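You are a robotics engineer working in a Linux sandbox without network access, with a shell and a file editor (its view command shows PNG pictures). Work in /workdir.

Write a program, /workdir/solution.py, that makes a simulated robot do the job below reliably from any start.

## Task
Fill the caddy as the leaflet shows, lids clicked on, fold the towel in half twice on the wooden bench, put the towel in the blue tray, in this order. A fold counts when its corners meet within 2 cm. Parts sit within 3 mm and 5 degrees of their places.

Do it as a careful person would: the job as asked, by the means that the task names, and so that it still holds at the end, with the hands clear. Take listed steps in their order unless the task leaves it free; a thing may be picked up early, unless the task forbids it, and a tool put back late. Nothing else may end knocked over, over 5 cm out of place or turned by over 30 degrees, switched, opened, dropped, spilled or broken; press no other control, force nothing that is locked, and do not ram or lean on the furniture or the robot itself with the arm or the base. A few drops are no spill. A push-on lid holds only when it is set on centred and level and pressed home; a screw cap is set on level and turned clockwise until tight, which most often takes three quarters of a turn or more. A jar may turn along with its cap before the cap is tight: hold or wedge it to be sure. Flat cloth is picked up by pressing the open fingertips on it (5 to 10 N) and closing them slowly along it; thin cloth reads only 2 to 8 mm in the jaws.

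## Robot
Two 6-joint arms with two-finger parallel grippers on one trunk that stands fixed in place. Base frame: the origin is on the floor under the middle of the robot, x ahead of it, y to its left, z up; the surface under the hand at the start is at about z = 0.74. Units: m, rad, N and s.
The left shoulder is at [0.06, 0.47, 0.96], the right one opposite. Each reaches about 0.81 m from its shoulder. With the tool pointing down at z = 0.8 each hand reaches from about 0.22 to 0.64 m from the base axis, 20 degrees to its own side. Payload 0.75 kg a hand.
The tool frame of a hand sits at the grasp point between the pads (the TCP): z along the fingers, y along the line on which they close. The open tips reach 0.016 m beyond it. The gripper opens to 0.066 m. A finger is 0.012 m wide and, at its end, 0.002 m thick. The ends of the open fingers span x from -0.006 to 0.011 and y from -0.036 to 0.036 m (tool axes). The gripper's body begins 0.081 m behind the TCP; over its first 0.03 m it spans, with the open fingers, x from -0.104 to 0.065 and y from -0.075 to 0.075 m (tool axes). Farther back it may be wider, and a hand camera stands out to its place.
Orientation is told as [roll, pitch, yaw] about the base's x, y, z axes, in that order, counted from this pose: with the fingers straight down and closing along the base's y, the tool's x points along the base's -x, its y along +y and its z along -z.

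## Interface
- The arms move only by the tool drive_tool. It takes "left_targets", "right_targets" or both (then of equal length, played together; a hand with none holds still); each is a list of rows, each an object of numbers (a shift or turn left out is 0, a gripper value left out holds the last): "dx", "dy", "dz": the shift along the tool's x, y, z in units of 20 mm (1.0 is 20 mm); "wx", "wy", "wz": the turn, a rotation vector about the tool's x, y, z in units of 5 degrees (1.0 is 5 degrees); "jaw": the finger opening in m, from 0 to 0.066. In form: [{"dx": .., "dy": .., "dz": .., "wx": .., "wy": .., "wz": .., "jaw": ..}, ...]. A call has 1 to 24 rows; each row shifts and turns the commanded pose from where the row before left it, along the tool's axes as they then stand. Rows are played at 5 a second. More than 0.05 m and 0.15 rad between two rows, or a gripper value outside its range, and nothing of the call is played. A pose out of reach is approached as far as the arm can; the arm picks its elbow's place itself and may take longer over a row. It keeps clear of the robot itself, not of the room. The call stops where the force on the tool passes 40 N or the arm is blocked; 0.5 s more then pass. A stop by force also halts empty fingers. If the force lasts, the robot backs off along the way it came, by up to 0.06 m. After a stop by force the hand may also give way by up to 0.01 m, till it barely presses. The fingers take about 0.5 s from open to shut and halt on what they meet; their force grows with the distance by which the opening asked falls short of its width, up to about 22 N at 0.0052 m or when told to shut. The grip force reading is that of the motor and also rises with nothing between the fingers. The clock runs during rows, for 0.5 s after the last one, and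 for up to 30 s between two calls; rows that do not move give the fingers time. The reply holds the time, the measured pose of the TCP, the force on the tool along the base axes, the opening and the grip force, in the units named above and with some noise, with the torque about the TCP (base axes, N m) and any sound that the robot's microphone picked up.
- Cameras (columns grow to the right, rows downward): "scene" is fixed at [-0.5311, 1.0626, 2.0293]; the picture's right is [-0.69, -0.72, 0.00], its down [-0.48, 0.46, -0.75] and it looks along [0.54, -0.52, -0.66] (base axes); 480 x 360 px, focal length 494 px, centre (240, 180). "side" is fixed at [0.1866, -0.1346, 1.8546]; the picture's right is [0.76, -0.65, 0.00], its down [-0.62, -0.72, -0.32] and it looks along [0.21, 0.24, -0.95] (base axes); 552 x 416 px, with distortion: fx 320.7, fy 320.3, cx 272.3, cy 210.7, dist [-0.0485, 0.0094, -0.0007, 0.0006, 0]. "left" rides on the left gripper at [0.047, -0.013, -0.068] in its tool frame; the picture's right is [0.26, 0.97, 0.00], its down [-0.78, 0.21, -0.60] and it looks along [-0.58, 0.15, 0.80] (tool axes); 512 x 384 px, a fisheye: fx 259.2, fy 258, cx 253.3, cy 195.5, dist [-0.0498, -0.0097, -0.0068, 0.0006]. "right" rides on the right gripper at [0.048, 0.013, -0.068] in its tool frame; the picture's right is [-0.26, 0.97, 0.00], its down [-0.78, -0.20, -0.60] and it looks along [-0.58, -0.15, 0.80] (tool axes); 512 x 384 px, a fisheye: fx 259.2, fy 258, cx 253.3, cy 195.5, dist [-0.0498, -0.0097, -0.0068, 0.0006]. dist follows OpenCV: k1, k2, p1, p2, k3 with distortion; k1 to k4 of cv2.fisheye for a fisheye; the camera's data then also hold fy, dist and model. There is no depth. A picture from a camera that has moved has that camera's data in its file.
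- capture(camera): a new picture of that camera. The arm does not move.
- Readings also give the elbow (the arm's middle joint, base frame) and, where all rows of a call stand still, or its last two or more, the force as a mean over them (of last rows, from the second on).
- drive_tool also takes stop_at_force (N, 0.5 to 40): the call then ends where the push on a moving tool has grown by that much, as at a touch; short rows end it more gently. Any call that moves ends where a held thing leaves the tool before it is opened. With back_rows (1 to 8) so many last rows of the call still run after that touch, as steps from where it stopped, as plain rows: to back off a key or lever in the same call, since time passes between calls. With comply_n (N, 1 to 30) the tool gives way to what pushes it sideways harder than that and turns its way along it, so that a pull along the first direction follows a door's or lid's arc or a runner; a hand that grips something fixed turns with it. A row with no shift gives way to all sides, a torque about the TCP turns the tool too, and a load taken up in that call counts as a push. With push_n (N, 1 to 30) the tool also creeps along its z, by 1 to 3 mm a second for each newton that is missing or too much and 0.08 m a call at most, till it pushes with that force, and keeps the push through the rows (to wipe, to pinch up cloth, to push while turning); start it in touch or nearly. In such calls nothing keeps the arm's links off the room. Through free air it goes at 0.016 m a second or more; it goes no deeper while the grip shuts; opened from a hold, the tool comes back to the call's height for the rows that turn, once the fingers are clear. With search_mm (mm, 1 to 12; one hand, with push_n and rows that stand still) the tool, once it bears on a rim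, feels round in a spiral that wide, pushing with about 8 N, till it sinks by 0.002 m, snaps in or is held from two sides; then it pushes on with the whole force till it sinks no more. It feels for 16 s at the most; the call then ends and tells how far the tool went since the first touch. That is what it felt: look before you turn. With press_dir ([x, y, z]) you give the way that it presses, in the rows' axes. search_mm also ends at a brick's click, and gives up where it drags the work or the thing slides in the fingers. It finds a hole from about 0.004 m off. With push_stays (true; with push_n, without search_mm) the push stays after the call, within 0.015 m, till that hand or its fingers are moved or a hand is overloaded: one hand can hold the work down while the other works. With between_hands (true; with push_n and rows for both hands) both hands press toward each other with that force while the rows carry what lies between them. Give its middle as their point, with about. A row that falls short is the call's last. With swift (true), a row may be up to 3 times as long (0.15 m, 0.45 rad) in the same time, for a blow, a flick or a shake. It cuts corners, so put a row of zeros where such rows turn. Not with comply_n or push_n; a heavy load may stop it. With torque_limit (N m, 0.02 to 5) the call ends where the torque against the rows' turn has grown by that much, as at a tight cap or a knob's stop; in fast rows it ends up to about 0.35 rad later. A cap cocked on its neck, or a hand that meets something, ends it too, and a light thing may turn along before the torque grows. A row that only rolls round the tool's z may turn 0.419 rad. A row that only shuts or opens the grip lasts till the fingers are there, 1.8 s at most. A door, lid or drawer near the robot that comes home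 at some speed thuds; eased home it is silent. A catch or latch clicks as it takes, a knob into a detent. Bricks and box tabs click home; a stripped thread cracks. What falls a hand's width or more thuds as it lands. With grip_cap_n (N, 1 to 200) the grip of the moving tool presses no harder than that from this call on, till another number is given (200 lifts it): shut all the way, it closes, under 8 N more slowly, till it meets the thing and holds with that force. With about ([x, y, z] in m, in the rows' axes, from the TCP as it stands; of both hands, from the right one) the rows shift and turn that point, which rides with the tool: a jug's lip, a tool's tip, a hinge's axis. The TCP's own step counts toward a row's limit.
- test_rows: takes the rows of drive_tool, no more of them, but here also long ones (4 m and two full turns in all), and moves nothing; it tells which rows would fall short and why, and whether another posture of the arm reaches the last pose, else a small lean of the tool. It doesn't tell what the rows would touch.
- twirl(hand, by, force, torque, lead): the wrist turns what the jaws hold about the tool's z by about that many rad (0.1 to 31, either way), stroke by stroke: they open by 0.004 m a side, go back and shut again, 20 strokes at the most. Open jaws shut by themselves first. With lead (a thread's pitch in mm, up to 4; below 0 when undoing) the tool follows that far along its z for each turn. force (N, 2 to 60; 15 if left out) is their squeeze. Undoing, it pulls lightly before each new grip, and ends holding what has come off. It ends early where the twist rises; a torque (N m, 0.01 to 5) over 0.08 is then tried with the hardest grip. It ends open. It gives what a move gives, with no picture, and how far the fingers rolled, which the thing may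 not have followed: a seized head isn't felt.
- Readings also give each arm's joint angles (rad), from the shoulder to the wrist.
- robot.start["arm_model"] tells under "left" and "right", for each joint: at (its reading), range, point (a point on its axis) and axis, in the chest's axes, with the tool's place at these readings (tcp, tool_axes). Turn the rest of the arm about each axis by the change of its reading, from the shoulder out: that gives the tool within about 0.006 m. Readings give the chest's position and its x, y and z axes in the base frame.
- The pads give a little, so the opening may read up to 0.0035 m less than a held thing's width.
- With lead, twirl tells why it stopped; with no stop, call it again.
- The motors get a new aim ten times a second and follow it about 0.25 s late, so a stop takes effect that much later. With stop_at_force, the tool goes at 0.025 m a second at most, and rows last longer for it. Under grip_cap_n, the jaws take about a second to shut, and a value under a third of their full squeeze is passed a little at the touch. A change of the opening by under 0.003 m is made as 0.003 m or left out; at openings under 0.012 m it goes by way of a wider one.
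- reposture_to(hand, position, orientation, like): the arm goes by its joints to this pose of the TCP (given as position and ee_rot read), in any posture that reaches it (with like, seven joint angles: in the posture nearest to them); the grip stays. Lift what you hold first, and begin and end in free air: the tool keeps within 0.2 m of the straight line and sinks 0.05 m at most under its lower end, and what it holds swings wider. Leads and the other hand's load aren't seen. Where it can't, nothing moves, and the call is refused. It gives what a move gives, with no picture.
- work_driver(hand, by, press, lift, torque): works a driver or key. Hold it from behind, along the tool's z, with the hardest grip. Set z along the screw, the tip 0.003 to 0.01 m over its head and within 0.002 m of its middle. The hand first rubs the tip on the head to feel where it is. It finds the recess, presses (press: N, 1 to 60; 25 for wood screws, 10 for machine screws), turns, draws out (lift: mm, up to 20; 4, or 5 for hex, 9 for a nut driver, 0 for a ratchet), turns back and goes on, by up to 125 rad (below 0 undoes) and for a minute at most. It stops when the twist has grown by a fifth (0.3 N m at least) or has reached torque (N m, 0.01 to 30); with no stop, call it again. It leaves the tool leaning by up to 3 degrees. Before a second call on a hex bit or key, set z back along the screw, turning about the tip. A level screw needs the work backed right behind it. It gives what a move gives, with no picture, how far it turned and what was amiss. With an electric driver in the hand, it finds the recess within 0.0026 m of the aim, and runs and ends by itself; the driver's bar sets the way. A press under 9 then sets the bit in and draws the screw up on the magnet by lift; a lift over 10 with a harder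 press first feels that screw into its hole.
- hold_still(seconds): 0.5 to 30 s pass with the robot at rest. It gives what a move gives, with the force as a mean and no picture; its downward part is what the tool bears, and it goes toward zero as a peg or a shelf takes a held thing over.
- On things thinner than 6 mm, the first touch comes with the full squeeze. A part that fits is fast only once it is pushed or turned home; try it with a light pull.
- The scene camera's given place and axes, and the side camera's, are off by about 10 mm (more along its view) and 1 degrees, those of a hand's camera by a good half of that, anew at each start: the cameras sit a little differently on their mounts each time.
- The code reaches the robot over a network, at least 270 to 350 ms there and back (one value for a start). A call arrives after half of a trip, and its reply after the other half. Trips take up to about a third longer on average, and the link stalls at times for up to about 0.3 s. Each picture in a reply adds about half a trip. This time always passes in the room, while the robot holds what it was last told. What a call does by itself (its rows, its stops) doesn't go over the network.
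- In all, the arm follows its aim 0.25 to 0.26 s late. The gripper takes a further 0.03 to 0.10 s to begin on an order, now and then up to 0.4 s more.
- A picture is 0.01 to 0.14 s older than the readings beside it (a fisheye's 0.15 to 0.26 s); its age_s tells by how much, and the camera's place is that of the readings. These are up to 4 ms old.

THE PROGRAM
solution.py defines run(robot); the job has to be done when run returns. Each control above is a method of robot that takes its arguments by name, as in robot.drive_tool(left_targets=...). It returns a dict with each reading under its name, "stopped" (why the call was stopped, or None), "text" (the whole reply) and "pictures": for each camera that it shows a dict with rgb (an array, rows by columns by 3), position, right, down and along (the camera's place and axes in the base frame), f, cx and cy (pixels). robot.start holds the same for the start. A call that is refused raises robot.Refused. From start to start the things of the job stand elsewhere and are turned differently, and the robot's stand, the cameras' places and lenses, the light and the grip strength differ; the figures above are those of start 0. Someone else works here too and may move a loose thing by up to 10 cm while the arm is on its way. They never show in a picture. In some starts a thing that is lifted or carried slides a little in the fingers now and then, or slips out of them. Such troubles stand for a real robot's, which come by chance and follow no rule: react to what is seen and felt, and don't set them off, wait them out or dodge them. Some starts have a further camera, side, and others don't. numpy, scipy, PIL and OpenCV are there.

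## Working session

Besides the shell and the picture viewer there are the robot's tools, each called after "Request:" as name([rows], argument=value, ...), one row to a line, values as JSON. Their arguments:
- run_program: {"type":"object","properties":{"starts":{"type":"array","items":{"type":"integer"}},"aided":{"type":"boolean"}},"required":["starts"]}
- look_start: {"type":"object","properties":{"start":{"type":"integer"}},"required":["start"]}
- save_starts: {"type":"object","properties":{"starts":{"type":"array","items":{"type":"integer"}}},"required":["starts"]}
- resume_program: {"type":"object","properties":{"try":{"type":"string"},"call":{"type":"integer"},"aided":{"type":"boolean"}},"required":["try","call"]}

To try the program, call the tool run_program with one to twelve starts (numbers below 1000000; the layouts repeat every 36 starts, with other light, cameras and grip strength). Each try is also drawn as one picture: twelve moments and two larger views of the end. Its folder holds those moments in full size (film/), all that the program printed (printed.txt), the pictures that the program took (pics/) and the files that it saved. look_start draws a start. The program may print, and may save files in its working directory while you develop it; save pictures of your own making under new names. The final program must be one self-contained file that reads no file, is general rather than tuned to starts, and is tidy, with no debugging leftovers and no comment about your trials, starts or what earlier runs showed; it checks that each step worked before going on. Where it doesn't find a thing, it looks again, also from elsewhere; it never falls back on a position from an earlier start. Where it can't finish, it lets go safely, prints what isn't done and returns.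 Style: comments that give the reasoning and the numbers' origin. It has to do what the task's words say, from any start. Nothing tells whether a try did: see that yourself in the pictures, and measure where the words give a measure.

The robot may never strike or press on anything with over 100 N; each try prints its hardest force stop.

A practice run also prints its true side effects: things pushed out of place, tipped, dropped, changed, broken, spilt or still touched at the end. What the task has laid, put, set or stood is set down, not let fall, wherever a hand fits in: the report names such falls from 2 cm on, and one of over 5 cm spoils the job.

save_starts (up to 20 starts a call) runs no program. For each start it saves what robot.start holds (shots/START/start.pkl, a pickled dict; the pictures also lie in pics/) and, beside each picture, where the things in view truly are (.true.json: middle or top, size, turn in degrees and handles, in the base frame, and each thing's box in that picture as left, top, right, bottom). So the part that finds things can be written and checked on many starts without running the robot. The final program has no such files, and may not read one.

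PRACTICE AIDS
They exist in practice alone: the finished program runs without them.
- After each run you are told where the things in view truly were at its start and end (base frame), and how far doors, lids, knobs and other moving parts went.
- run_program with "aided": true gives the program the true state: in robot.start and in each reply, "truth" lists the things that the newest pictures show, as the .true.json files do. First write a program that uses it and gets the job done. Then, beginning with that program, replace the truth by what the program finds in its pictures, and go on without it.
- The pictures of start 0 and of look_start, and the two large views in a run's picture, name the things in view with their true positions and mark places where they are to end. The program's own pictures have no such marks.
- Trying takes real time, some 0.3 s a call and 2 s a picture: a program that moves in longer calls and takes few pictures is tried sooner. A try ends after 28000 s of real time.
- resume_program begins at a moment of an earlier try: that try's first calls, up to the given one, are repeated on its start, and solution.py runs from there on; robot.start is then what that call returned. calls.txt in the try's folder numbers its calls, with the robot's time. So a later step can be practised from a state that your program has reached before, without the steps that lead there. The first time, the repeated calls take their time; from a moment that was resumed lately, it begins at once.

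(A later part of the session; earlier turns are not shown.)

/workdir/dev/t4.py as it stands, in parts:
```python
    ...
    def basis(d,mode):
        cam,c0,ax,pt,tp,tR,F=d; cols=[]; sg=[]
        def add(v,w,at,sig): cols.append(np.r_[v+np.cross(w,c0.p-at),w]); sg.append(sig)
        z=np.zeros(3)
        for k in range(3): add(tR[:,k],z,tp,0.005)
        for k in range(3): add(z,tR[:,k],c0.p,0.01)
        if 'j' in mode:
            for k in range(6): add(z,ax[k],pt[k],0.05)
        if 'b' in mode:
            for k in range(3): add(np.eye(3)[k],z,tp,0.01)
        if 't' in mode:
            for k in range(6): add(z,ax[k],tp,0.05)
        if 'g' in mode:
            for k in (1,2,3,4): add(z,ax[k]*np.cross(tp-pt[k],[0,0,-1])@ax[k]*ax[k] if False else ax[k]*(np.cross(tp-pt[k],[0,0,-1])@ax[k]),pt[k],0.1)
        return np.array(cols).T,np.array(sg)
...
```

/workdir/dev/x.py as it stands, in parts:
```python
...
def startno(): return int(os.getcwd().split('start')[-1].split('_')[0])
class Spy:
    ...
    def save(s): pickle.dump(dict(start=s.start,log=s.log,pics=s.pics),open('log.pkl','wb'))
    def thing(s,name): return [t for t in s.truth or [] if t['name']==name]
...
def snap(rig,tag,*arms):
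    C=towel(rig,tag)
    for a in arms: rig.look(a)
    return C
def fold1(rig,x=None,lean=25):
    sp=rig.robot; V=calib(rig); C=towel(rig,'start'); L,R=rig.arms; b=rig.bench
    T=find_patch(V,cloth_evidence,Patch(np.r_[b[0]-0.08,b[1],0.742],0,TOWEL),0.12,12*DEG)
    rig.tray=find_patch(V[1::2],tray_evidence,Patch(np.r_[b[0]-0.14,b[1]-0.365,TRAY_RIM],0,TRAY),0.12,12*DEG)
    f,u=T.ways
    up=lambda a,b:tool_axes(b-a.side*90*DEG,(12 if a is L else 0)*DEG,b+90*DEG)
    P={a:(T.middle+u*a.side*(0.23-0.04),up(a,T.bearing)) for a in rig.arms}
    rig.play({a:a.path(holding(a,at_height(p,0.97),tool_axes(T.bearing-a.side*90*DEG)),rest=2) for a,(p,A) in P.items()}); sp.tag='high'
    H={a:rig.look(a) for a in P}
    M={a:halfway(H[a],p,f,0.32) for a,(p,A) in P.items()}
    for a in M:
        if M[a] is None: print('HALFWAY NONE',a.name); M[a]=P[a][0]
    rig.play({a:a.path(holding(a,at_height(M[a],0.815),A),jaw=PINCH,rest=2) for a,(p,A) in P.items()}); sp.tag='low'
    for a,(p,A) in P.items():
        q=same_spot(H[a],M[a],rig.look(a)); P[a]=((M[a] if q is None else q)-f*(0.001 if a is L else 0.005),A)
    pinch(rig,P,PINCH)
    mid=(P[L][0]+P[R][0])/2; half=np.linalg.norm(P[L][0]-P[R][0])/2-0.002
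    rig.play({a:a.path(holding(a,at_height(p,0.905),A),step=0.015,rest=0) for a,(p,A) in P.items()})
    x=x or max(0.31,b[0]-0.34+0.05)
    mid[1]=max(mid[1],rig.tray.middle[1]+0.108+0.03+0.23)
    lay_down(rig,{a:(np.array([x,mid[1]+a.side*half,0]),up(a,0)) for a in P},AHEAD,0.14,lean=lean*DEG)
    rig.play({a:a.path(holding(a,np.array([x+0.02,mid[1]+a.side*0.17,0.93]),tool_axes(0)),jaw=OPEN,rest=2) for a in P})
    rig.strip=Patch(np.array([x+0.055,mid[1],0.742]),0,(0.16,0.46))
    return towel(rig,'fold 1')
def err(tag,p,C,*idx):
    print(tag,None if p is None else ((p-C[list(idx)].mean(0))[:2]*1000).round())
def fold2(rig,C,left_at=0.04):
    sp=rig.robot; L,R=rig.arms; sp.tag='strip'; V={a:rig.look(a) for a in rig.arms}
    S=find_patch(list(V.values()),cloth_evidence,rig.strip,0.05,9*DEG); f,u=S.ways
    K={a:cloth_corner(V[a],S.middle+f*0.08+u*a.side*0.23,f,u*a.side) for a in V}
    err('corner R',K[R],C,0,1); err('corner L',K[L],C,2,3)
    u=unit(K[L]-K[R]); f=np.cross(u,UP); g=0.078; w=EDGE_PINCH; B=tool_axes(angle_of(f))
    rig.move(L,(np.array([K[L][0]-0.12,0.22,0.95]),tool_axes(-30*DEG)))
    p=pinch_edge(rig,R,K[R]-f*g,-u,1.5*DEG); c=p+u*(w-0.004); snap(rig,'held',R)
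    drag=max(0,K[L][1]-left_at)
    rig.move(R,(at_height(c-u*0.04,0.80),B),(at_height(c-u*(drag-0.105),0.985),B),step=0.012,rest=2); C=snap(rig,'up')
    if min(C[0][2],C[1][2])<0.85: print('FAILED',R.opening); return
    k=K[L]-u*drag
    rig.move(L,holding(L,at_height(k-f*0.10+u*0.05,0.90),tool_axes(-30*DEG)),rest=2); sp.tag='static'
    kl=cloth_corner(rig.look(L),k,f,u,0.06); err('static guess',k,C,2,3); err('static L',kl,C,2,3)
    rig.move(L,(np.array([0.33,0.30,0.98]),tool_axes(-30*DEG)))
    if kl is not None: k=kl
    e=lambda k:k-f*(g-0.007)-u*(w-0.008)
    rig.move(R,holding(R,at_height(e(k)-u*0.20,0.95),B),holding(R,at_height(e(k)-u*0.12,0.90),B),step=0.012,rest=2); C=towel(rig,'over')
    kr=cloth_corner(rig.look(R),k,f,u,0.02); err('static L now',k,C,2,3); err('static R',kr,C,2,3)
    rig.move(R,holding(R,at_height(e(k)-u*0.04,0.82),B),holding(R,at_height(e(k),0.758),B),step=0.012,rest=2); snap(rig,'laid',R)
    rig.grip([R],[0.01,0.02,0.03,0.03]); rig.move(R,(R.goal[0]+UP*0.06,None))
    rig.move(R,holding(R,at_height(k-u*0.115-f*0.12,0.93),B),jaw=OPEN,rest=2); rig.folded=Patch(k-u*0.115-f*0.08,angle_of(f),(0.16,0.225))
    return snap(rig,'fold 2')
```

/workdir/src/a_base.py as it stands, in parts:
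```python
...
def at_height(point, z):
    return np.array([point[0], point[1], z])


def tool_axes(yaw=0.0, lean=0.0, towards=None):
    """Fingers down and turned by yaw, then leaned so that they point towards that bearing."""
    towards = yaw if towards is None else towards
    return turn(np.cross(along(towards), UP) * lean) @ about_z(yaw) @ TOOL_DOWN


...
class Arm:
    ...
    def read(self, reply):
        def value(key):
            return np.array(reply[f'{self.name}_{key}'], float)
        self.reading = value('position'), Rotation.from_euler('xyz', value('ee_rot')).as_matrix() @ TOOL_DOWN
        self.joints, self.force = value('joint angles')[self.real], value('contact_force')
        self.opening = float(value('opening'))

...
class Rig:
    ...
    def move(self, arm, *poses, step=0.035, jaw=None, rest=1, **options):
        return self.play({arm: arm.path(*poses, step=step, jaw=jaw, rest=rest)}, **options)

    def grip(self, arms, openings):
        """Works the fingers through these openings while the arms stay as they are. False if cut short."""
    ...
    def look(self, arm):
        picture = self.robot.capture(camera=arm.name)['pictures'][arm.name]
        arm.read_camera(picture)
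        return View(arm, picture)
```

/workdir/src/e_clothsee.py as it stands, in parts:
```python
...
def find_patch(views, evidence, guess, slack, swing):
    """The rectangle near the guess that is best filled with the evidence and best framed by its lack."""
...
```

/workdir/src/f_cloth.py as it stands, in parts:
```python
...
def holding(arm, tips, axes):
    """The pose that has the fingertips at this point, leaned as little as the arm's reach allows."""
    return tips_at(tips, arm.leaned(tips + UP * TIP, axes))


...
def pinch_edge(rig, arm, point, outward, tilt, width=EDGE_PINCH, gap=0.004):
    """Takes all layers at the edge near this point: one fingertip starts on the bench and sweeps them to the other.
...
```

View /workdir/view/s.png

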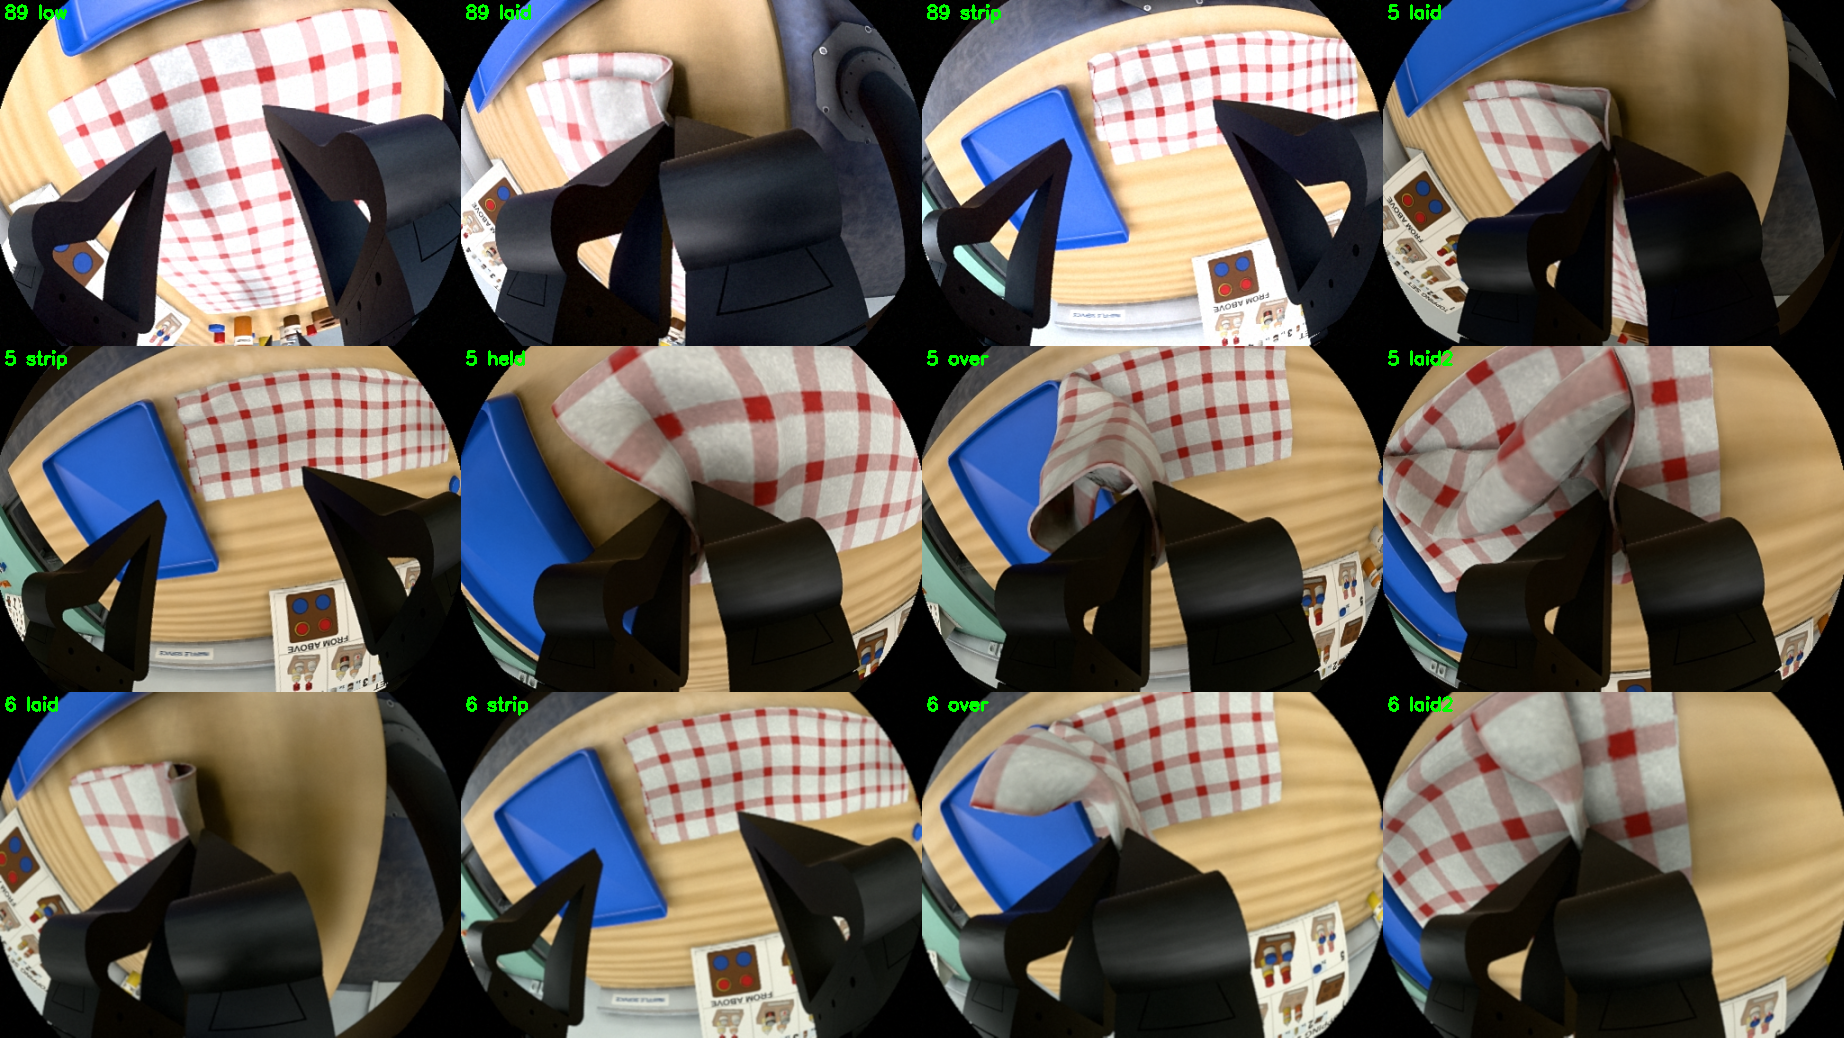

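```bash
cd /workdir; for s in 5 6 8 9 46 47 48 49 86 87 88; do echo $s $(grep -E 'touch r|shut r' runs/018_start$s/out.txt | sed -n '3,4p' | sed -E 's/.* e=(\[[^]]*\]).*jaw=(.*)/\1 \2/'); done
python - <<'EOF'
s=open('/workdir/dev/x.py').read()
s=s.replace("(12 if a is L else 0)*DEG,b+90*DEG)","(15 if a is L else 0)*DEG,b+90*DEG)").replace("u*a.side*(0.23-0.04)","u*a.side*(0.23-0.032)").replace("-f*(0.001 if a is L else 0.005),A)",",A)")
s=s.replace("x=x or max(0.31,b[0]-0.34+0.05)","x=x or max(0.31,rig.tray.middle[0]-0.09)")
s=s.replace("def fold2(rig,C,left_at=0.04):","def fold2(rig,C,g=0.078,sweep=0):\n    left_at=rig.tray.middle[1]+0.108+0.22+0.055")
s=s.replace("g=0.078; w=EDGE_PINCH","w=EDGE_PINCH")
s=s.replace("""    p=pinch_edge(rig,R,K[R]-f*g,-u,1.5*DEG); c=""","""    for k in range(3):
        p=pinch_edge(rig,R,K[R]-f*g,-u,1.5*DEG); print('two jaw',R.opening)
        if R.opening>0.004: break
        snap(rig,'thin',R); rig.move(R,(at_height(R.goal[0]-u*0.01,0.765),None),step=0.01); rig.grip([R],[0.02,0.04,w,w]); rig.move(R,(R.goal[0]+UP*0.05,None)); snap(rig,'freed',R)
    c=""")
s=s.replace("drag=max(0,K[L][1]-left_at)","drag=max(0,K[L][1]-left_at)").replace("u*(drag-0.105)","u*(drag-0.12)")
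s=s.replace("""err('static R',kr,C,2,3)\n""","""err('static R',kr,C,2,3)\n    if kr is not None: k=k+(kr-k)*0.7\n""").replace("e=lambda k:k-f*(g-0.007)-u*(w-0.008)","e=lambda k:k-f*(g-0.004)-u*(w-0.004)")
s=s.replace("""rig.grip([R],[0.01,0.02,0.03,0.03]); rig.move(R,(R.goal[0]+UP*0.06,None))
    rig.move(R,holding(R,at_height(k""","""rig.grip([R],[0.01,0.02,0.03,0.03])
    if sweep: rig.move(R,(R.goal[0]+UP*0.002+u*0.045,None),step=0.01,rest=0)
    rig.move(R,(R.goal[0]+UP*0.06,None))
    rig.move(R,holding(R,at_height(k""")
open('/workdir/dev/x.py','w').write(s)
EOF
cat > solution.py <<'EOF'
exec(open('/workdir/dev/x.py').read())
def run(robot):
    sp=Spy(robot); rig=Rig(sp); n=startno()//36; L,R=rig.arms
    g,sweep,w,high=[(0.078,0,0.055,0.85),(0.062,0,0.045,0.82),(0.078,1,0.055,0.82),(0.062,1,0.045,0.85)][n%4]; print('variant',g,sweep,w,high)
    try:
        C=fold1(rig); C=fold2(rig,C,g,sweep)
        if C is None: return
        P=find_patch([rig.look(R)],cloth_evidence,rig.folded,0.04,12*DEG); f,u=P.ways; out=-u
        p=pinch_edge(rig,R,P.middle+out*0.112,out,3*DEG,w,0.006); snap(rig,'held',R); c=p-out*(w-0.006); B=tool_axes(P.bearing); print('four jaw',R.opening)
        tray=rig.tray; a,b=tray.ways; m=tray.middle+a*np.clip((c-tray.middle)@a,-0.03,0.03); T=tool_axes(tray.bearing)
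        rig.move(R,holding(R,at_height(c+out*0.015,0.79),B),holding(R,at_height(c+out*0.06,high),B),holding(R,at_height(m+b*0.02,high),T),step=0.012,rest=0); snap(rig,'crossing',R)
        rig.move(R,holding(R,at_height(m-b*0.08,TRAY_FLOOR+0.04),T),step=0.012); snap(rig,'across')
        rig.move(R,holding(R,at_height(m-b*0.068,TRAY_FLOOR+0.014),T),step=0.008); snap(rig,'laid',R)
        rig.grip([R],[0.012,0.022,0.026,0.026]); rig.move(R,(R.goal[0]+UP*0.06,None),step=0.012,rest=0)
        rig.move(R,(at_height(tray.middle-[0.09,0,0],0.93),tool_axes(0)),jaw=OPEN); snap(rig,'in tray',R); print('tray',tray.middle,sp.thing('blue tray'))
    finally: sp.save()
EOF
```

```text
5 [-1. -0.3 -0.3] 0.0549 [ 3.4 -5.1 0.4] 0.0029
6 [-1.3 -1.5 2.4] 0.0548 [ 1.6 -6.9 0.6] 0.0088
8 [-0.1 0.2 1.4] 0.0548 [ 1.6 -5.9 0.5] 0.0097
9 [0.6 1. 0.2] 0.0549 [ 2.2 -5.5 0.4] 0.0082
46 [ 0.3 -0. 0.2] 0.0549 [ 4. -4.5 0.4] 0.0078
47 [1.2 2.7 5.9] 0.0545 [ 3.7 -4.9 1.1] 0.0074
48 [-1.4 1.4 1.4] 0.0547 [ 1.2 -5.4 0.8] 0.0061
49 [0.5 0.7 1.1] 0.0548 [ 2.9 -6.1 0.4] 0.0086
86 [0.5 1. 1.7] 0.0549 [ 3.4 -5.4 0.7] 0.0076
87 [-0.5 0.6 0.2] 0.0547 [ 3.4 -3.4 0.3] 0.0077
88 [-0.7 -1.1 1.3] 0.0545 [ 2.6 -6. 0.9] 0.0075
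```

Request:
run_program(starts=[10,17,20,41,57,59,96,97,98,135,136,137], aided=true)

```text
start 10: the program ran to its end; ended at 138 s after 85 calls; force stops 0; side effects: none; picture: runs/019_start10/film.png
truly, at the start (base frame, m): topping caddy middle [0.344, 0.381, 0.755], turned -89.0 degrees; syrup bottle middle [0.623, 0.553, 0.799], turned -117.0 degrees; oil bottle middle [0.527, 0.478, 0.799], turned -162.0 degrees; sugar shaker middle [0.756, 0.357, 0.772], turned -90.0 degrees; cocoa shaker middle [0.289, 0.494, 0.772], turned 179.0 degrees; bottle lid middle [0.462, 0.433, 0.757], turned 74.0 degrees; bottle lid middle [0.424, 0.561, 0.757], turned -68.0 degrees; shaker lid middle [0.623, 0.373, 0.747], turned -172.0 degrees; shaker lid middle [0.522, 0.362, 0.747], turned -49.0 degrees; towel middle [0.437, 0.049, 0.741], its own corners [[0.265, -0.18, 0.741], [0.582, -0.192, 0.741], [0.602, 0.269, 0.741], [0.286, 0.282, 0.743]], 100% lying open; wooden bench top [0.56, 0.05, 0.74], turned -90.0 degrees; blue tray top [0.415, -0.315, 0.745], turned -90.0 degrees; blue tray middle [0.415, -0.315, 0.755], turned -90.0 degrees
truly, at the end (base frame, m): topping caddy middle [0.344, 0.381, 0.755], turned -89.0 degrees; syrup bottle middle [0.623, 0.553, 0.799], turned -117.0 degrees; oil bottle middle [0.527, 0.478, 0.799], turned -162.0 degrees; sugar shaker middle [0.756, 0.357, 0.772], turned -90.0 degrees; cocoa shaker middle [0.289, 0.494, 0.772], turned 179.0 degrees; bottle lid middle [0.462, 0.433, 0.757], turned 74.0 degrees; bottle lid middle [0.424, 0.561, 0.757], turned -68.0 degrees; shaker lid middle [0.623, 0.373, 0.747], turned -172.0 degrees; shaker lid middle [0.522, 0.362, 0.747], turned -49.0 degrees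; towel middle [0.38, 0.031, 0.743], its own corners [[0.435, -0.205, 0.741], [0.448, -0.202, 0.741], [0.455, 0.259, 0.742], [0.455, 0.252, 0.741]], 51% lying open; wooden bench top [0.56, 0.05, 0.74], turned -90.0 degrees; blue tray top [0.415, -0.315, 0.745], turned -90.0 degrees; blue tray middle [0.415, -0.315, 0.755], turned -90.0 degrees; topping set leaflet middle [0.752, 0.073, 0.873], turned -93.0 degrees

start 17: the program ran to its end; ended at 144 s after 85 calls; force stops 0; side effects: none; picture: runs/019_start17/film.png
truly, at the start (base frame, m): topping caddy middle [0.373, 0.384, 0.755], turned -82.0 degrees; syrup bottle middle [0.605, 0.284, 0.799], turned -15.0 degrees; oil bottle middle [0.589, 0.557, 0.799], turned -166.0 degrees; sugar shaker middle [0.513, 0.429, 0.772], turned -67.0 degrees; cocoa shaker middle [0.497, 0.338, 0.772], turned -167.0 degrees; bottle lid middle [0.439, 0.496, 0.757], turned -174.0 degrees; bottle lid middle [0.701, 0.42, 0.757], turned 179.0 degrees; shaker lid middle [0.627, 0.463, 0.747], turned -107.0 degrees; shaker lid middle [0.684, 0.34, 0.747], turned 74.0 degrees; towel middle [0.518, -0.002, 0.741], its own corners [[0.361, -0.241, 0.741], [0.678, -0.233, 0.741], [0.669, 0.228, 0.741], [0.352, 0.221, 0.743]], 100% lying open; wooden bench top [0.61, 0.0, 0.74], turned -90.0 degrees; blue tray top [0.465, -0.365, 0.745], turned -90.0 degrees; blue tray middle [0.465, -0.365, 0.755], turned -90.0 degrees
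truly, at the end (base frame, m): topping caddy middle [0.373, 0.384, 0.755], turned -82.0 degrees; syrup bottle middle [0.605, 0.284, 0.799], turned -15.0 degrees; oil bottle middle [0.589, 0.557, 0.799], turned -166.0 degrees; sugar shaker middle [0.513, 0.429, 0.772], turned -67.0 degrees; cocoa shaker middle [0.497, 0.338, 0.772], turned -167.0 degrees; bottle lid middle [0.439, 0.496, 0.757], turned -174.0 degrees; bottle lid middle [0.701, 0.42, 0.757], turned 179.0 degrees; shaker lid middle [0.627, 0.463, 0.747], turned -107.0 degrees; shaker lid middle [0.684, 0.34, 0.747], turned 74.0 degrees; towel middle [0.438, -0.372, 0.753], its own corners [[0.522, -0.281, 0.751], [0.527, -0.271, 0.75], [0.526, -0.275, 0.747], [0.524, -0.274, 0.746]], 25% lying open; wooden bench top [0.61, 0.0, 0.74], turned -90.0 degrees; blue tray top [0.465, -0.365, 0.745], turned -90.0 degrees; blue tray middle [0.465, -0.365, 0.755], turned -90.0 degrees

start 20: the program ran to its end; ended at 148 s after 86 calls; force stops 0; side effects: none; picture: runs/019_start20/film.png
truly, at the start (base frame, m): topping caddy middle [0.31, 0.367, 0.755], turned -93.0 degrees; syrup bottle middle [0.711, 0.476, 0.799], turned -128.0 degrees; oil bottle middle [0.535, 0.418, 0.799], turned -57.0 degrees; sugar shaker middle [0.457, 0.418, 0.772], turned 120.0 degrees; cocoa shaker middle [0.474, 0.574, 0.772], turned -156.0 degrees; bottle lid middle [0.327, 0.472, 0.757], turned -164.0 degrees; bottle lid middle [0.683, 0.373, 0.757], turned -113.0 degrees; shaker lid middle [0.566, 0.345, 0.747], turned -146.0 degrees; shaker lid middle [0.639, 0.529, 0.747], turned 55.0 degrees; towel middle [0.442, 0.048, 0.741], its own corners [[0.27, -0.181, 0.741], [0.587, -0.193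, 0.741], [0.607, 0.268, 0.741], [0.291, 0.281, 0.743]], 100% lying open; wooden bench top [0.56, 0.05, 0.74], turned -90.0 degrees; blue tray top [0.415, -0.315, 0.745], turned -90.0 degrees; blue tray middle [0.415, -0.315, 0.755], turned -90.0 degrees
truly, at the end (base frame, m): topping caddy middle [0.31, 0.367, 0.755], turned -93.0 degrees; syrup bottle middle [0.711, 0.476, 0.799], turned -128.0 degrees; oil bottle middle [0.535, 0.418, 0.799], turned -57.0 degrees; sugar shaker middle [0.457, 0.418, 0.772], turned 120.0 degrees; cocoa shaker middle [0.474, 0.574, 0.772], turned -156.0 degrees; bottle lid middle [0.327, 0.472, 0.757], turned -164.0 degrees; bottle lid middle [0.683, 0.373, 0.757], turned -113.0 degrees; shaker lid middle [0.566, 0.345, 0.747], turned -146.0 degrees; shaker lid middle [0.639, 0.529, 0.747], turned 55.0 degrees; towel middle [0.379, -0.33, 0.755], its own corners [[0.456, -0.238, 0.751], [0.459, -0.238, 0.749], [0.45, -0.219, 0.748], [0.449, -0.213, 0.746]], 24% lying open; wooden bench top [0.56, 0.05, 0.74], turned -90.0 degrees; blue tray top [0.415, -0.315, 0.745], turned -90.0 degrees; blue tray middle [0.415, -0.315, 0.755], turned -90.0 degrees

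start 41: the program ran to its end; ended at 145 s after 85 calls; force stops 0; side effects: none; picture: runs/019_start41/film.png
truly, at the start (base frame, m): topping caddy middle [0.326, 0.36, 0.755], turned -92.0 degrees; syrup bottle middle [0.797, 0.372, 0.799], turned -175.0 degrees; oil bottle middle [0.639, 0.44, 0.799], turned 38.0 degrees; sugar shaker middle [0.671, 0.339, 0.772], turned 57.0 degrees; cocoa shaker middle [0.341, 0.502, 0.772], turned 148.0 degrees; bottle lid middle [0.447, 0.574, 0.757], turned -73.0 degrees; bottle lid middle [0.656, 0.53, 0.757], turned 168.0 degrees; shaker lid middle [0.504, 0.312, 0.747], turned 3.0 degrees; shaker lid middle [0.553, 0.389, 0.747], turned 26.0 degrees; towel middle [0.402, 0.053, 0.741], its own corners [[0.232, -0.177, 0.741], [0.55, -0.186, 0.741], [0.565, 0.275, 0.741], [0.248, 0.284, 0.743]], 100% lying open; wooden bench top [0.56, 0.05, 0.74], turned -90.0 degrees; blue tray top [0.415, -0.315, 0.745], turned -90.0 degrees; blue tray middle [0.415, -0.315, 0.755], turned -90.0 degrees
truly, at the end (base frame, m): topping caddy middle [0.326, 0.36, 0.755], turned -92.0 degrees; syrup bottle middle [0.797, 0.372, 0.799], turned -175.0 degrees; oil bottle middle [0.639, 0.44, 0.799], turned 38.0 degrees; sugar shaker middle [0.671, 0.339, 0.772], turned 57.0 degrees; cocoa shaker middle [0.341, 0.502, 0.772], turned 148.0 degrees; bottle lid middle [0.447, 0.574, 0.757], turned -73.0 degrees; bottle lid middle [0.656, 0.53, 0.757], turned 168.0 degrees; shaker lid middle [0.504, 0.312, 0.747], turned 3.0 degrees; shaker lid middle [0.553, 0.389, 0.747], turned 26.0 degrees; towel middle [0.385, 0.035, 0.743], its own corners [[0.439, -0.199, 0.743], [0.45, -0.197, 0.746], [0.461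, 0.261, 0.742], [0.46, 0.256, 0.741]], 51% lying open; wooden bench top [0.56, 0.05, 0.74], turned -90.0 degrees; blue tray top [0.415, -0.315, 0.745], turned -90.0 degrees; blue tray middle [0.415, -0.315, 0.755], turned -90.0 degrees

start 57: the program crashed; ended at 107 s after 68 calls; force stops 0; side effects: none; picture: runs/019_start57/film.png
truly, at the start (base frame, m): topping caddy middle [0.328, 0.406, 0.755], turned -91.0 degrees; syrup bottle middle [0.544, 0.368, 0.799], turned -47.0 degrees; oil bottle middle [0.64, 0.46, 0.799], turned 159.0 degrees; sugar shaker middle [0.55, 0.467, 0.772], turned 106.0 degrees; cocoa shaker middle [0.403, 0.569, 0.772], turned 111.0 degrees; bottle lid middle [0.44, 0.465, 0.757], turned -128.0 degrees; bottle lid middle [0.281, 0.536, 0.757], turned -169.0 degrees; shaker lid middle [0.443, 0.333, 0.747], turned 66.0 degrees; shaker lid middle [0.735, 0.344, 0.747], turned 88.0 degrees; towel middle [0.452, 0.054, 0.741], its own corners [[0.286, -0.179, 0.741], [0.604, -0.183, 0.741], [0.611, 0.279, 0.741], [0.294, 0.282, 0.743]], 100% lying open; wooden bench top [0.56, 0.05, 0.74], turned -90.0 degrees; blue tray top [0.415, -0.315, 0.745], turned -90.0 degrees; blue tray middle [0.415, -0.315, 0.755], turned -90.0 degrees
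truly, at the end (base frame, m): topping caddy middle [0.328, 0.406, 0.755], turned -91.0 degrees; syrup bottle middle [0.544, 0.368, 0.799], turned -47.0 degrees; oil bottle middle [0.64, 0.46, 0.799], turned 159.0 degrees; sugar shaker middle [0.55, 0.467, 0.772], turned 106.0 degrees; cocoa shaker middle [0.403, 0.569, 0.772], turned 111.0 degrees; bottle lid middle [0.44, 0.465, 0.757], turned -128.0 degrees; bottle lid middle [0.281, 0.536, 0.757], turned -169.0 degrees; shaker lid middle [0.443, 0.333, 0.747], turned 66.0 degrees; shaker lid middle [0.735, 0.344, 0.747], turned 88.0 degrees; towel middle [0.383, 0.053, 0.743], its own corners [[0.421, -0.179, 0.743], [0.44, -0.178, 0.746], [0.461, 0.278, 0.742], [0.461, 0.272, 0.741]], 50% lying open; wooden bench top [0.56, 0.05, 0.74], turned -90.0 degrees; blue tray top [0.415, -0.315, 0.745], turned -90.0 degrees; blue tray middle [0.415, -0.315, 0.755], turned -90.0 degrees; topping set leaflet middle [0.763, 0.067, 0.873], turned -100.0 degrees
Traceback (most recent call last):
  File "solution.py", line 6, in run
    C=fold1(rig); C=fold2(rig,C,g,sweep)
                    ~~~~~^^^^^^^^^^^^^^^
  File "<string>", line 81, in fold2
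TypeError: unsupported operand type(s) for +: 'NoneType' and 'float'

start 59: the program ran to its end; ended at 166 s after 100 calls; force stops 0; side effects: none; picture: runs/019_start59/film.png
truly, at the start (base frame, m): topping caddy middle [0.337, 0.391, 0.755], turned -115.0 degrees; syrup bottle middle [0.501, 0.315, 0.799], turned 178.0 degrees; oil bottle middle [0.544, 0.429, 0.799], turned 169.0 degrees; sugar shaker middle [0.476, 0.516, 0.772], turned -165.0 degrees; cocoa shaker middle [0.68, 0.481, 0.772], turned 81.0 degrees; bottle lid middle [0.615, 0.453, 0.757], turned 131.0 degrees; bottle lid middle [0.361, 0.568, 0.757], turned 73.0 degrees; shaker lid middle [0.422, 0.59, 0.747], turned -1.0 degrees; shaker lid middle [0.645, 0.374, 0.747], turned -52.0 degrees; towel middle [0.477, 0.062, 0.741], its own corners [[0.305, -0.166, 0.741], [0.622, -0.179, 0.741], [0.642, 0.281, 0.741], [0.327, 0.295, 0.743]], 100% lying open; wooden bench top [0.56, 0.05, 0.74], turned -90.0 degrees; blue tray top [0.415, -0.315, 0.745], turned -90.0 degrees; blue tray middle [0.415, -0.315, 0.755], turned -90.0 degrees; topping set leaflet middle [0.76, 0.036, 0.873], turned -79.0 degrees
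truly, at the end (base frame, m): topping caddy middle [0.337, 0.391, 0.755], turned -115.0 degrees; syrup bottle middle [0.501, 0.315, 0.799], turned 178.0 degrees; oil bottle middle [0.544, 0.429, 0.799], turned 169.0 degrees; sugar shaker middle [0.476, 0.516, 0.772], turned -165.0 degrees; cocoa shaker middle [0.68, 0.481, 0.772], turned 81.0 degrees; bottle lid middle [0.615, 0.453, 0.757], turned 131.0 degrees; bottle lid middle [0.361, 0.568, 0.757], turned 73.0 degrees; shaker lid middle [0.422, 0.59, 0.747], turned -1.0 degrees; shaker lid middle [0.645, 0.374, 0.747], turned -52.0 degrees; towel middle [0.374, -0.321, 0.754], its own corners [[0.41, -0.23, 0.765], [0.415, -0.214, 0.769], [0.432, -0.213, 0.767], [0.435, -0.212, 0.766]], 25% lying open; wooden bench top [0.56, 0.05, 0.74], turned -90.0 degrees; blue tray top [0.415, -0.315, 0.745], turned -90.0 degrees; blue tray middle [0.415, -0.315, 0.755], turned -90.0 degrees; topping set leaflet middle [0.656, 0.074, 0.873], turned -65.0 degrees

start 96: the program ran to its end; ended at 175 s after 101 calls; force stops 0; side effects: none; picture: runs/019_start96/film.png
truly, at the start (base frame, m): topping caddy middle [0.322, 0.382, 0.755], turned -76.0 degrees; syrup bottle middle [0.412, 0.57, 0.799], turned -17.0 degrees; oil bottle middle [0.551, 0.331, 0.799], turned -62.0 degrees; sugar shaker middle [0.69, 0.475, 0.772], turned -8.0 degrees; cocoa shaker middle [0.598, 0.421, 0.772], turned 142.0 degrees; bottle lid middle [0.703, 0.409, 0.757], turned 116.0 degrees; bottle lid middle [0.53, 0.427, 0.757], turned 87.0 degrees; shaker lid middle [0.622, 0.587, 0.747], turned 4.0 degrees; shaker lid middle [0.678, 0.307, 0.747], turned 139.0 degrees; towel middle [0.452, 0.054,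 0.741], its own corners [[0.286, -0.179, 0.741], [0.604, -0.183, 0.741], [0.611, 0.279, 0.741], [0.294, 0.282, 0.743]], 100% lying open; wooden bench top [0.56, 0.05, 0.74], turned -90.0 degrees; blue tray top [0.415, -0.315, 0.745], turned -90.0 degrees; blue tray middle [0.415, -0.315, 0.755], turned -90.0 degrees; topping set leaflet middle [0.786, 0.04, 0.873], turned -82.0 degrees
truly, at the end (base frame, m): topping caddy middle [0.322, 0.382, 0.755], turned -76.0 degrees; syrup bottle middle [0.412, 0.57, 0.799], turned -17.0 degrees; oil bottle middle [0.551, 0.331, 0.799], turned -62.0 degrees; sugar shaker middle [0.69, 0.475, 0.772], turned -8.0 degrees; cocoa shaker middle [0.598, 0.421, 0.772], turned 142.0 degrees; bottle lid middle [0.703, 0.409, 0.757], turned 116.0 degrees; bottle lid middle [0.53, 0.427, 0.757], turned 87.0 degrees; shaker lid middle [0.622, 0.587, 0.747], turned 4.0 degrees; shaker lid middle [0.678, 0.307, 0.747], turned 139.0 degrees; towel middle [0.386, -0.32, 0.753], its own corners [[0.475, -0.235, 0.748], [0.462, -0.212, 0.764], [0.46, -0.217, 0.747], [0.458, -0.215, 0.746]], 24% lying open; wooden bench top [0.56, 0.05, 0.74], turned -90.0 degrees; blue tray top [0.415, -0.315, 0.745], turned -90.0 degrees; blue tray middle [0.415, -0.315, 0.755], turned -90.0 degrees

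start 97: the program ran to its end; ended at 115 s after 63 calls; force stops 0; side effects: tea towel is still touched; picture: runs/019_start97/film.png
truly, at the start (base frame, m): topping caddy middle [0.358, 0.368, 0.755], turned -86.0 degrees; syrup bottle middle [0.743, 0.449, 0.799], turned -123.0 degrees; oil bottle middle [0.589, 0.397, 0.799], turned -176.0 degrees; sugar shaker middle [0.635, 0.474, 0.772], turned 48.0 degrees; cocoa shaker middle [0.34, 0.549, 0.772], turned 158.0 degrees; bottle lid middle [0.564, 0.576, 0.757], turned -1.0 degrees; bottle lid middle [0.473, 0.363, 0.757], turned -87.0 degrees; shaker lid middle [0.493, 0.545, 0.747], turned -47.0 degrees; shaker lid middle [0.667, 0.552, 0.747], turned 90.0 degrees; towel middle [0.474, 0.071, 0.741], its own corners [[0.303, -0.157, 0.741], [0.619, -0.17, 0.741], [0.64, 0.291, 0.741], [0.325, 0.298, 0.754]], 100% lying open; wooden bench top [0.56, 0.05, 0.74], turned -90.0 degrees; blue tray top [0.415, -0.315, 0.745], turned -90.0 degrees; blue tray middle [0.415, -0.315, 0.755], turned -90.0 degrees; topping set leaflet middle [0.751, 0.081, 0.873], turned -98.0 degrees
truly, at the end (base frame, m): topping caddy middle [0.358, 0.368, 0.755], turned -86.0 degrees; syrup bottle middle [0.743, 0.449, 0.799], turned -123.0 degrees; oil bottle middle [0.589, 0.397, 0.799], turned -176.0 degrees; sugar shaker middle [0.635, 0.474, 0.772], turned 48.0 degrees; cocoa shaker middle [0.34, 0.549, 0.772], turned 158.0 degrees; bottle lid middle [0.564, 0.576, 0.757], turned -1.0 degrees; bottle lid middle [0.473, 0.363, 0.757], turned -87.0 degrees; shaker lid middle [0.493, 0.545, 0.747], turned -47.0 degrees; shaker lid middle [0.667, 0.552, 0.747], turned 90.0 degrees; towel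 middle [0.375, -0.104, 0.819], its own corners [[0.414, -0.155, 0.82], [0.41, -0.249, 0.981], [0.462, 0.059, 0.742], [0.457, 0.062, 0.741]], 31% lying open; wooden bench top [0.56, 0.05, 0.74], turned -90.0 degrees; blue tray top [0.415, -0.315, 0.745], turned -90.0 degrees; blue tray middle [0.415, -0.315, 0.755], turned -90.0 degrees; topping set leaflet middle [0.751, 0.081, 0.873], turned -98.0 degrees

start 98: the program ran to its end; ended at 156 s after 86 calls; force stops 0; side effects: none; picture: runs/019_start98/film.png
truly, at the start (base frame, m): topping caddy middle [0.359, 0.385, 0.755], turned -91.0 degrees; syrup bottle middle [0.441, 0.527, 0.799], turned -64.0 degrees; oil bottle middle [0.483, 0.385, 0.799], turned 30.0 degrees; sugar shaker middle [0.732, 0.539, 0.772], turned -57.0 degrees; cocoa shaker middle [0.722, 0.312, 0.772], turned -133.0 degrees; bottle lid middle [0.444, 0.627, 0.757], turned 66.0 degrees; bottle lid middle [0.506, 0.32, 0.757], turned -22.0 degrees; shaker lid middle [0.359, 0.54, 0.747], turned -98.0 degrees; shaker lid middle [0.604, 0.439, 0.747], turned -49.0 degrees; towel middle [0.452, 0.054, 0.741], its own corners [[0.286, -0.179, 0.741], [0.604, -0.183, 0.741], [0.611, 0.279, 0.741], [0.294, 0.282, 0.743]], 100% lying open; wooden bench top [0.56, 0.05, 0.74], turned -90.0 degrees; blue tray top [0.415, -0.315, 0.745], turned -90.0 degrees; blue tray middle [0.415, -0.315, 0.755], turned -90.0 degrees; topping set leaflet middle [0.766, 0.013, 0.873], turned -84.0 degrees
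truly, at the end (base frame, m): topping caddy middle [0.359, 0.385, 0.755], turned -91.0 degrees; syrup bottle middle [0.441, 0.527, 0.799], turned -64.0 degrees; oil bottle middle [0.483, 0.385, 0.799], turned 30.0 degrees; sugar shaker middle [0.732, 0.539, 0.772], turned -57.0 degrees; cocoa shaker middle [0.722, 0.312, 0.772], turned -133.0 degrees; bottle lid middle [0.444, 0.627, 0.757], turned 66.0 degrees; bottle lid middle [0.506, 0.32, 0.757], turned -22.0 degrees; shaker lid middle [0.359, 0.54, 0.747], turned -98.0 degrees; shaker lid middle [0.604, 0.439, 0.747], turned -49.0 degrees; towel middle [0.38, -0.319, 0.753], its own corners [[0.448, -0.217, 0.753], [0.456, -0.212, 0.755], [0.458, -0.215, 0.748], [0.456, -0.216, 0.746]], 24% lying open; wooden bench top [0.56, 0.05, 0.74], turned -90.0 degrees; blue tray top [0.415, -0.315, 0.745], turned -90.0 degrees; blue tray middle [0.415, -0.315, 0.755], turned -90.0 degrees

start 135: the program crashed; ended at 117 s after 67 calls; force stops 0; side effects: none; picture: runs/019_start135/film.png
truly, at the start (base frame, m): topping caddy middle [0.274, 0.355, 0.755], turned -92.0 degrees; syrup bottle middle [0.675, 0.338, 0.799], turned -69.0 degrees; oil bottle middle [0.294, 0.467, 0.799], turned -145.0 degrees; sugar shaker middle [0.663, 0.257, 0.772], turned -96.0 degrees; cocoa shaker middle [0.612, 0.525, 0.772], turned 117.0 degrees; bottle lid middle [0.546, 0.45, 0.757], turned 2.0 degrees; bottle lid middle [0.732, 0.297, 0.757], turned -1.0 degrees; shaker lid middle [0.398, 0.368, 0.747], turned -124.0 degrees; shaker lid middle [0.56, 0.326, 0.747], turned -148.0 degrees; towel middle [0.455, 0.017, 0.741], its own corners [[0.285, -0.212, 0.741], [0.601, -0.222, 0.741],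 [0.617, 0.238, 0.747], [0.302, 0.248, 0.743]], 100% lying open; wooden bench top [0.51, 0.0, 0.74], turned -90.0 degrees; blue tray top [0.365, -0.365, 0.745], turned -90.0 degrees; topping set leaflet middle [0.709, -0.003, 0.873], turned -90.0 degrees; blue tray middle [0.365, -0.365, 0.755], turned -90.0 degrees
truly, at the end (base frame, m): topping caddy middle [0.274, 0.355, 0.755], turned -92.0 degrees; syrup bottle middle [0.675, 0.338, 0.799], turned -69.0 degrees; oil bottle middle [0.294, 0.467, 0.799], turned -145.0 degrees; sugar shaker middle [0.663, 0.257, 0.772], turned -96.0 degrees; cocoa shaker middle [0.612, 0.525, 0.772], turned 117.0 degrees; bottle lid middle [0.546, 0.45, 0.757], turned 2.0 degrees; bottle lid middle [0.732, 0.297, 0.757], turned -1.0 degrees; shaker lid middle [0.398, 0.368, 0.747], turned -124.0 degrees; shaker lid middle [0.56, 0.326, 0.747], turned -148.0 degrees; towel middle [0.388, -0.112, 0.748], its own corners [[0.406, -0.094, 0.744], [0.428, 0.016, 0.76], [0.46, 0.024, 0.742], [0.457, 0.019, 0.741]], 31% lying open; wooden bench top [0.51, 0.0, 0.74], turned -90.0 degrees; blue tray top [0.365, -0.365, 0.745], turned -90.0 degrees; blue tray middle [0.365, -0.365, 0.755], turned -90.0 degrees; topping set leaflet middle [0.709, -0.003, 0.873], turned -90.0 degrees
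Traceback (most recent call last):
  File "solution.py", line 9, in run
    p=pinch_edge(rig,R,P.middle+out*0.112,out,3*DEG,w,0.006); snap(rig,'held',R); c=p-out*(w-0.006); B=tool_axes(P.bearing); print('four jaw',R.opening)
                                                                                    ~^~~~~~~~~~~~~~
TypeError: unsupported operand type(s) for -: 'NoneType' and 'float'

start 136: the program ran to its end; ended at 86 s after 48 calls; force stops 0; side effects: tea towel is still touched; picture: runs/019_start136/film.png
truly, at the start (base frame, m): topping caddy middle [0.358, 0.354, 0.755], turned -87.0 degrees; syrup bottle middle [0.466, 0.575, 0.799], turned 156.0 degrees; oil bottle middle [0.572, 0.387, 0.799], turned -75.0 degrees; sugar shaker middle [0.606, 0.456, 0.772], turned -174.0 degrees; cocoa shaker middle [0.64, 0.339, 0.772], turned -35.0 degrees; bottle lid middle [0.622, 0.272, 0.757], turned -58.0 degrees; bottle lid middle [0.477, 0.36, 0.757], turned -65.0 degrees; shaker lid middle [0.778, 0.401, 0.747], turned 96.0 degrees; shaker lid middle [0.518, 0.479, 0.747], turned 2.0 degrees; towel middle [0.463, 0.008, 0.741], its own corners [[0.315, -0.236, 0.741], [0.631, -0.217, 0.741], [0.605, 0.244, 0.741], [0.289, 0.225, 0.743]], 100% lying open; wooden bench top [0.61, 0.0, 0.74], turned -90.0 degrees; blue tray top [0.465, -0.365, 0.745], turned -90.0 degrees
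truly, at the end (base frame, m): topping caddy middle [0.358, 0.354, 0.755], turned -87.0 degrees; syrup bottle middle [0.466, 0.575, 0.799], turned 156.0 degrees; oil bottle middle [0.572, 0.387, 0.799], turned -75.0 degrees; sugar shaker middle [0.606, 0.456, 0.772], turned -174.0 degrees; cocoa shaker middle [0.64, 0.339, 0.772], turned -35.0 degrees; bottle lid middle [0.622, 0.272, 0.757], turned -58.0 degrees; bottle lid middle [0.477, 0.36, 0.757], turned -65.0 degrees; shaker lid middle [0.778, 0.401, 0.747], turned 96.0 degrees; shaker lid middle [0.518, 0.479, 0.747], turned 2.0 degrees; towel middle [0.442, -0.143, 0.801], its own corners [[0.46, -0.327, 0.779], [0.442, -0.3, 0.942], [0.519, 0.046, 0.743], [0.51, 0.057, 0.741]], 37% lying open; wooden bench top [0.61, 0.0, 0.74], turned -90.0 degrees; blue tray top [0.465, -0.365, 0.745], turned -90.0 degrees; blue tray middle [0.465, -0.365, 0.755], turned -90.0 degrees

start 137: the program ran to its end; ended at 159 s after 86 calls; force stops 0; side effects: none; picture: runs/019_start137/film.png
truly, at the start (base frame, m): topping caddy middle [0.384, 0.378, 0.755], turned -91.0 degrees; syrup bottle middle [0.748, 0.291, 0.799], turned -55.0 degrees; oil bottle middle [0.543, 0.476, 0.799], turned 102.0 degrees; sugar shaker middle [0.536, 0.375, 0.772], turned 158.0 degrees; cocoa shaker middle [0.495, 0.287, 0.772], turned -67.0 degrees; bottle lid middle [0.601, 0.413, 0.757], turned 83.0 degrees; bottle lid middle [0.63, 0.324, 0.757], turned -117.0 degrees; shaker lid middle [0.429, 0.537, 0.747], turned 168.0 degrees; shaker lid middle [0.702, 0.366, 0.747], turned -146.0 degrees; towel middle [0.531, -0.008, 0.741], its own corners [[0.368, -0.243, 0.741], [0.685, -0.243, 0.741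], [0.688, 0.218, 0.741], [0.371, 0.219, 0.743]], 100% lying open; wooden bench top [0.61, 0.0, 0.74], turned -90.0 degrees; blue tray top [0.465, -0.365, 0.745], turned -90.0 degrees; blue tray middle [0.465, -0.365, 0.755], turned -90.0 degrees
truly, at the end (base frame, m): topping caddy middle [0.384, 0.378, 0.755], turned -91.0 degrees; syrup bottle middle [0.748, 0.291, 0.799], turned -55.0 degrees; oil bottle middle [0.543, 0.476, 0.799], turned 102.0 degrees; sugar shaker middle [0.536, 0.375, 0.772], turned 158.0 degrees; cocoa shaker middle [0.495, 0.287, 0.772], turned -67.0 degrees; bottle lid middle [0.601, 0.413, 0.757], turned 83.0 degrees; bottle lid middle [0.63, 0.324, 0.757], turned -117.0 degrees; shaker lid middle [0.429, 0.537, 0.747], turned 168.0 degrees; shaker lid middle [0.702, 0.366, 0.747], turned -146.0 degrees; towel middle [0.427, -0.364, 0.753], its own corners [[0.505, -0.273, 0.756], [0.508, -0.266, 0.757], [0.503, -0.263, 0.763], [0.5, -0.262, 0.76]], 24% lying open; wooden bench top [0.61, 0.0, 0.74], turned -90.0 degrees; blue tray top [0.465, -0.365, 0.745], turned -90.0 degrees; blue tray middle [0.465, -0.365, 0.755], turned -90.0 degrees
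```

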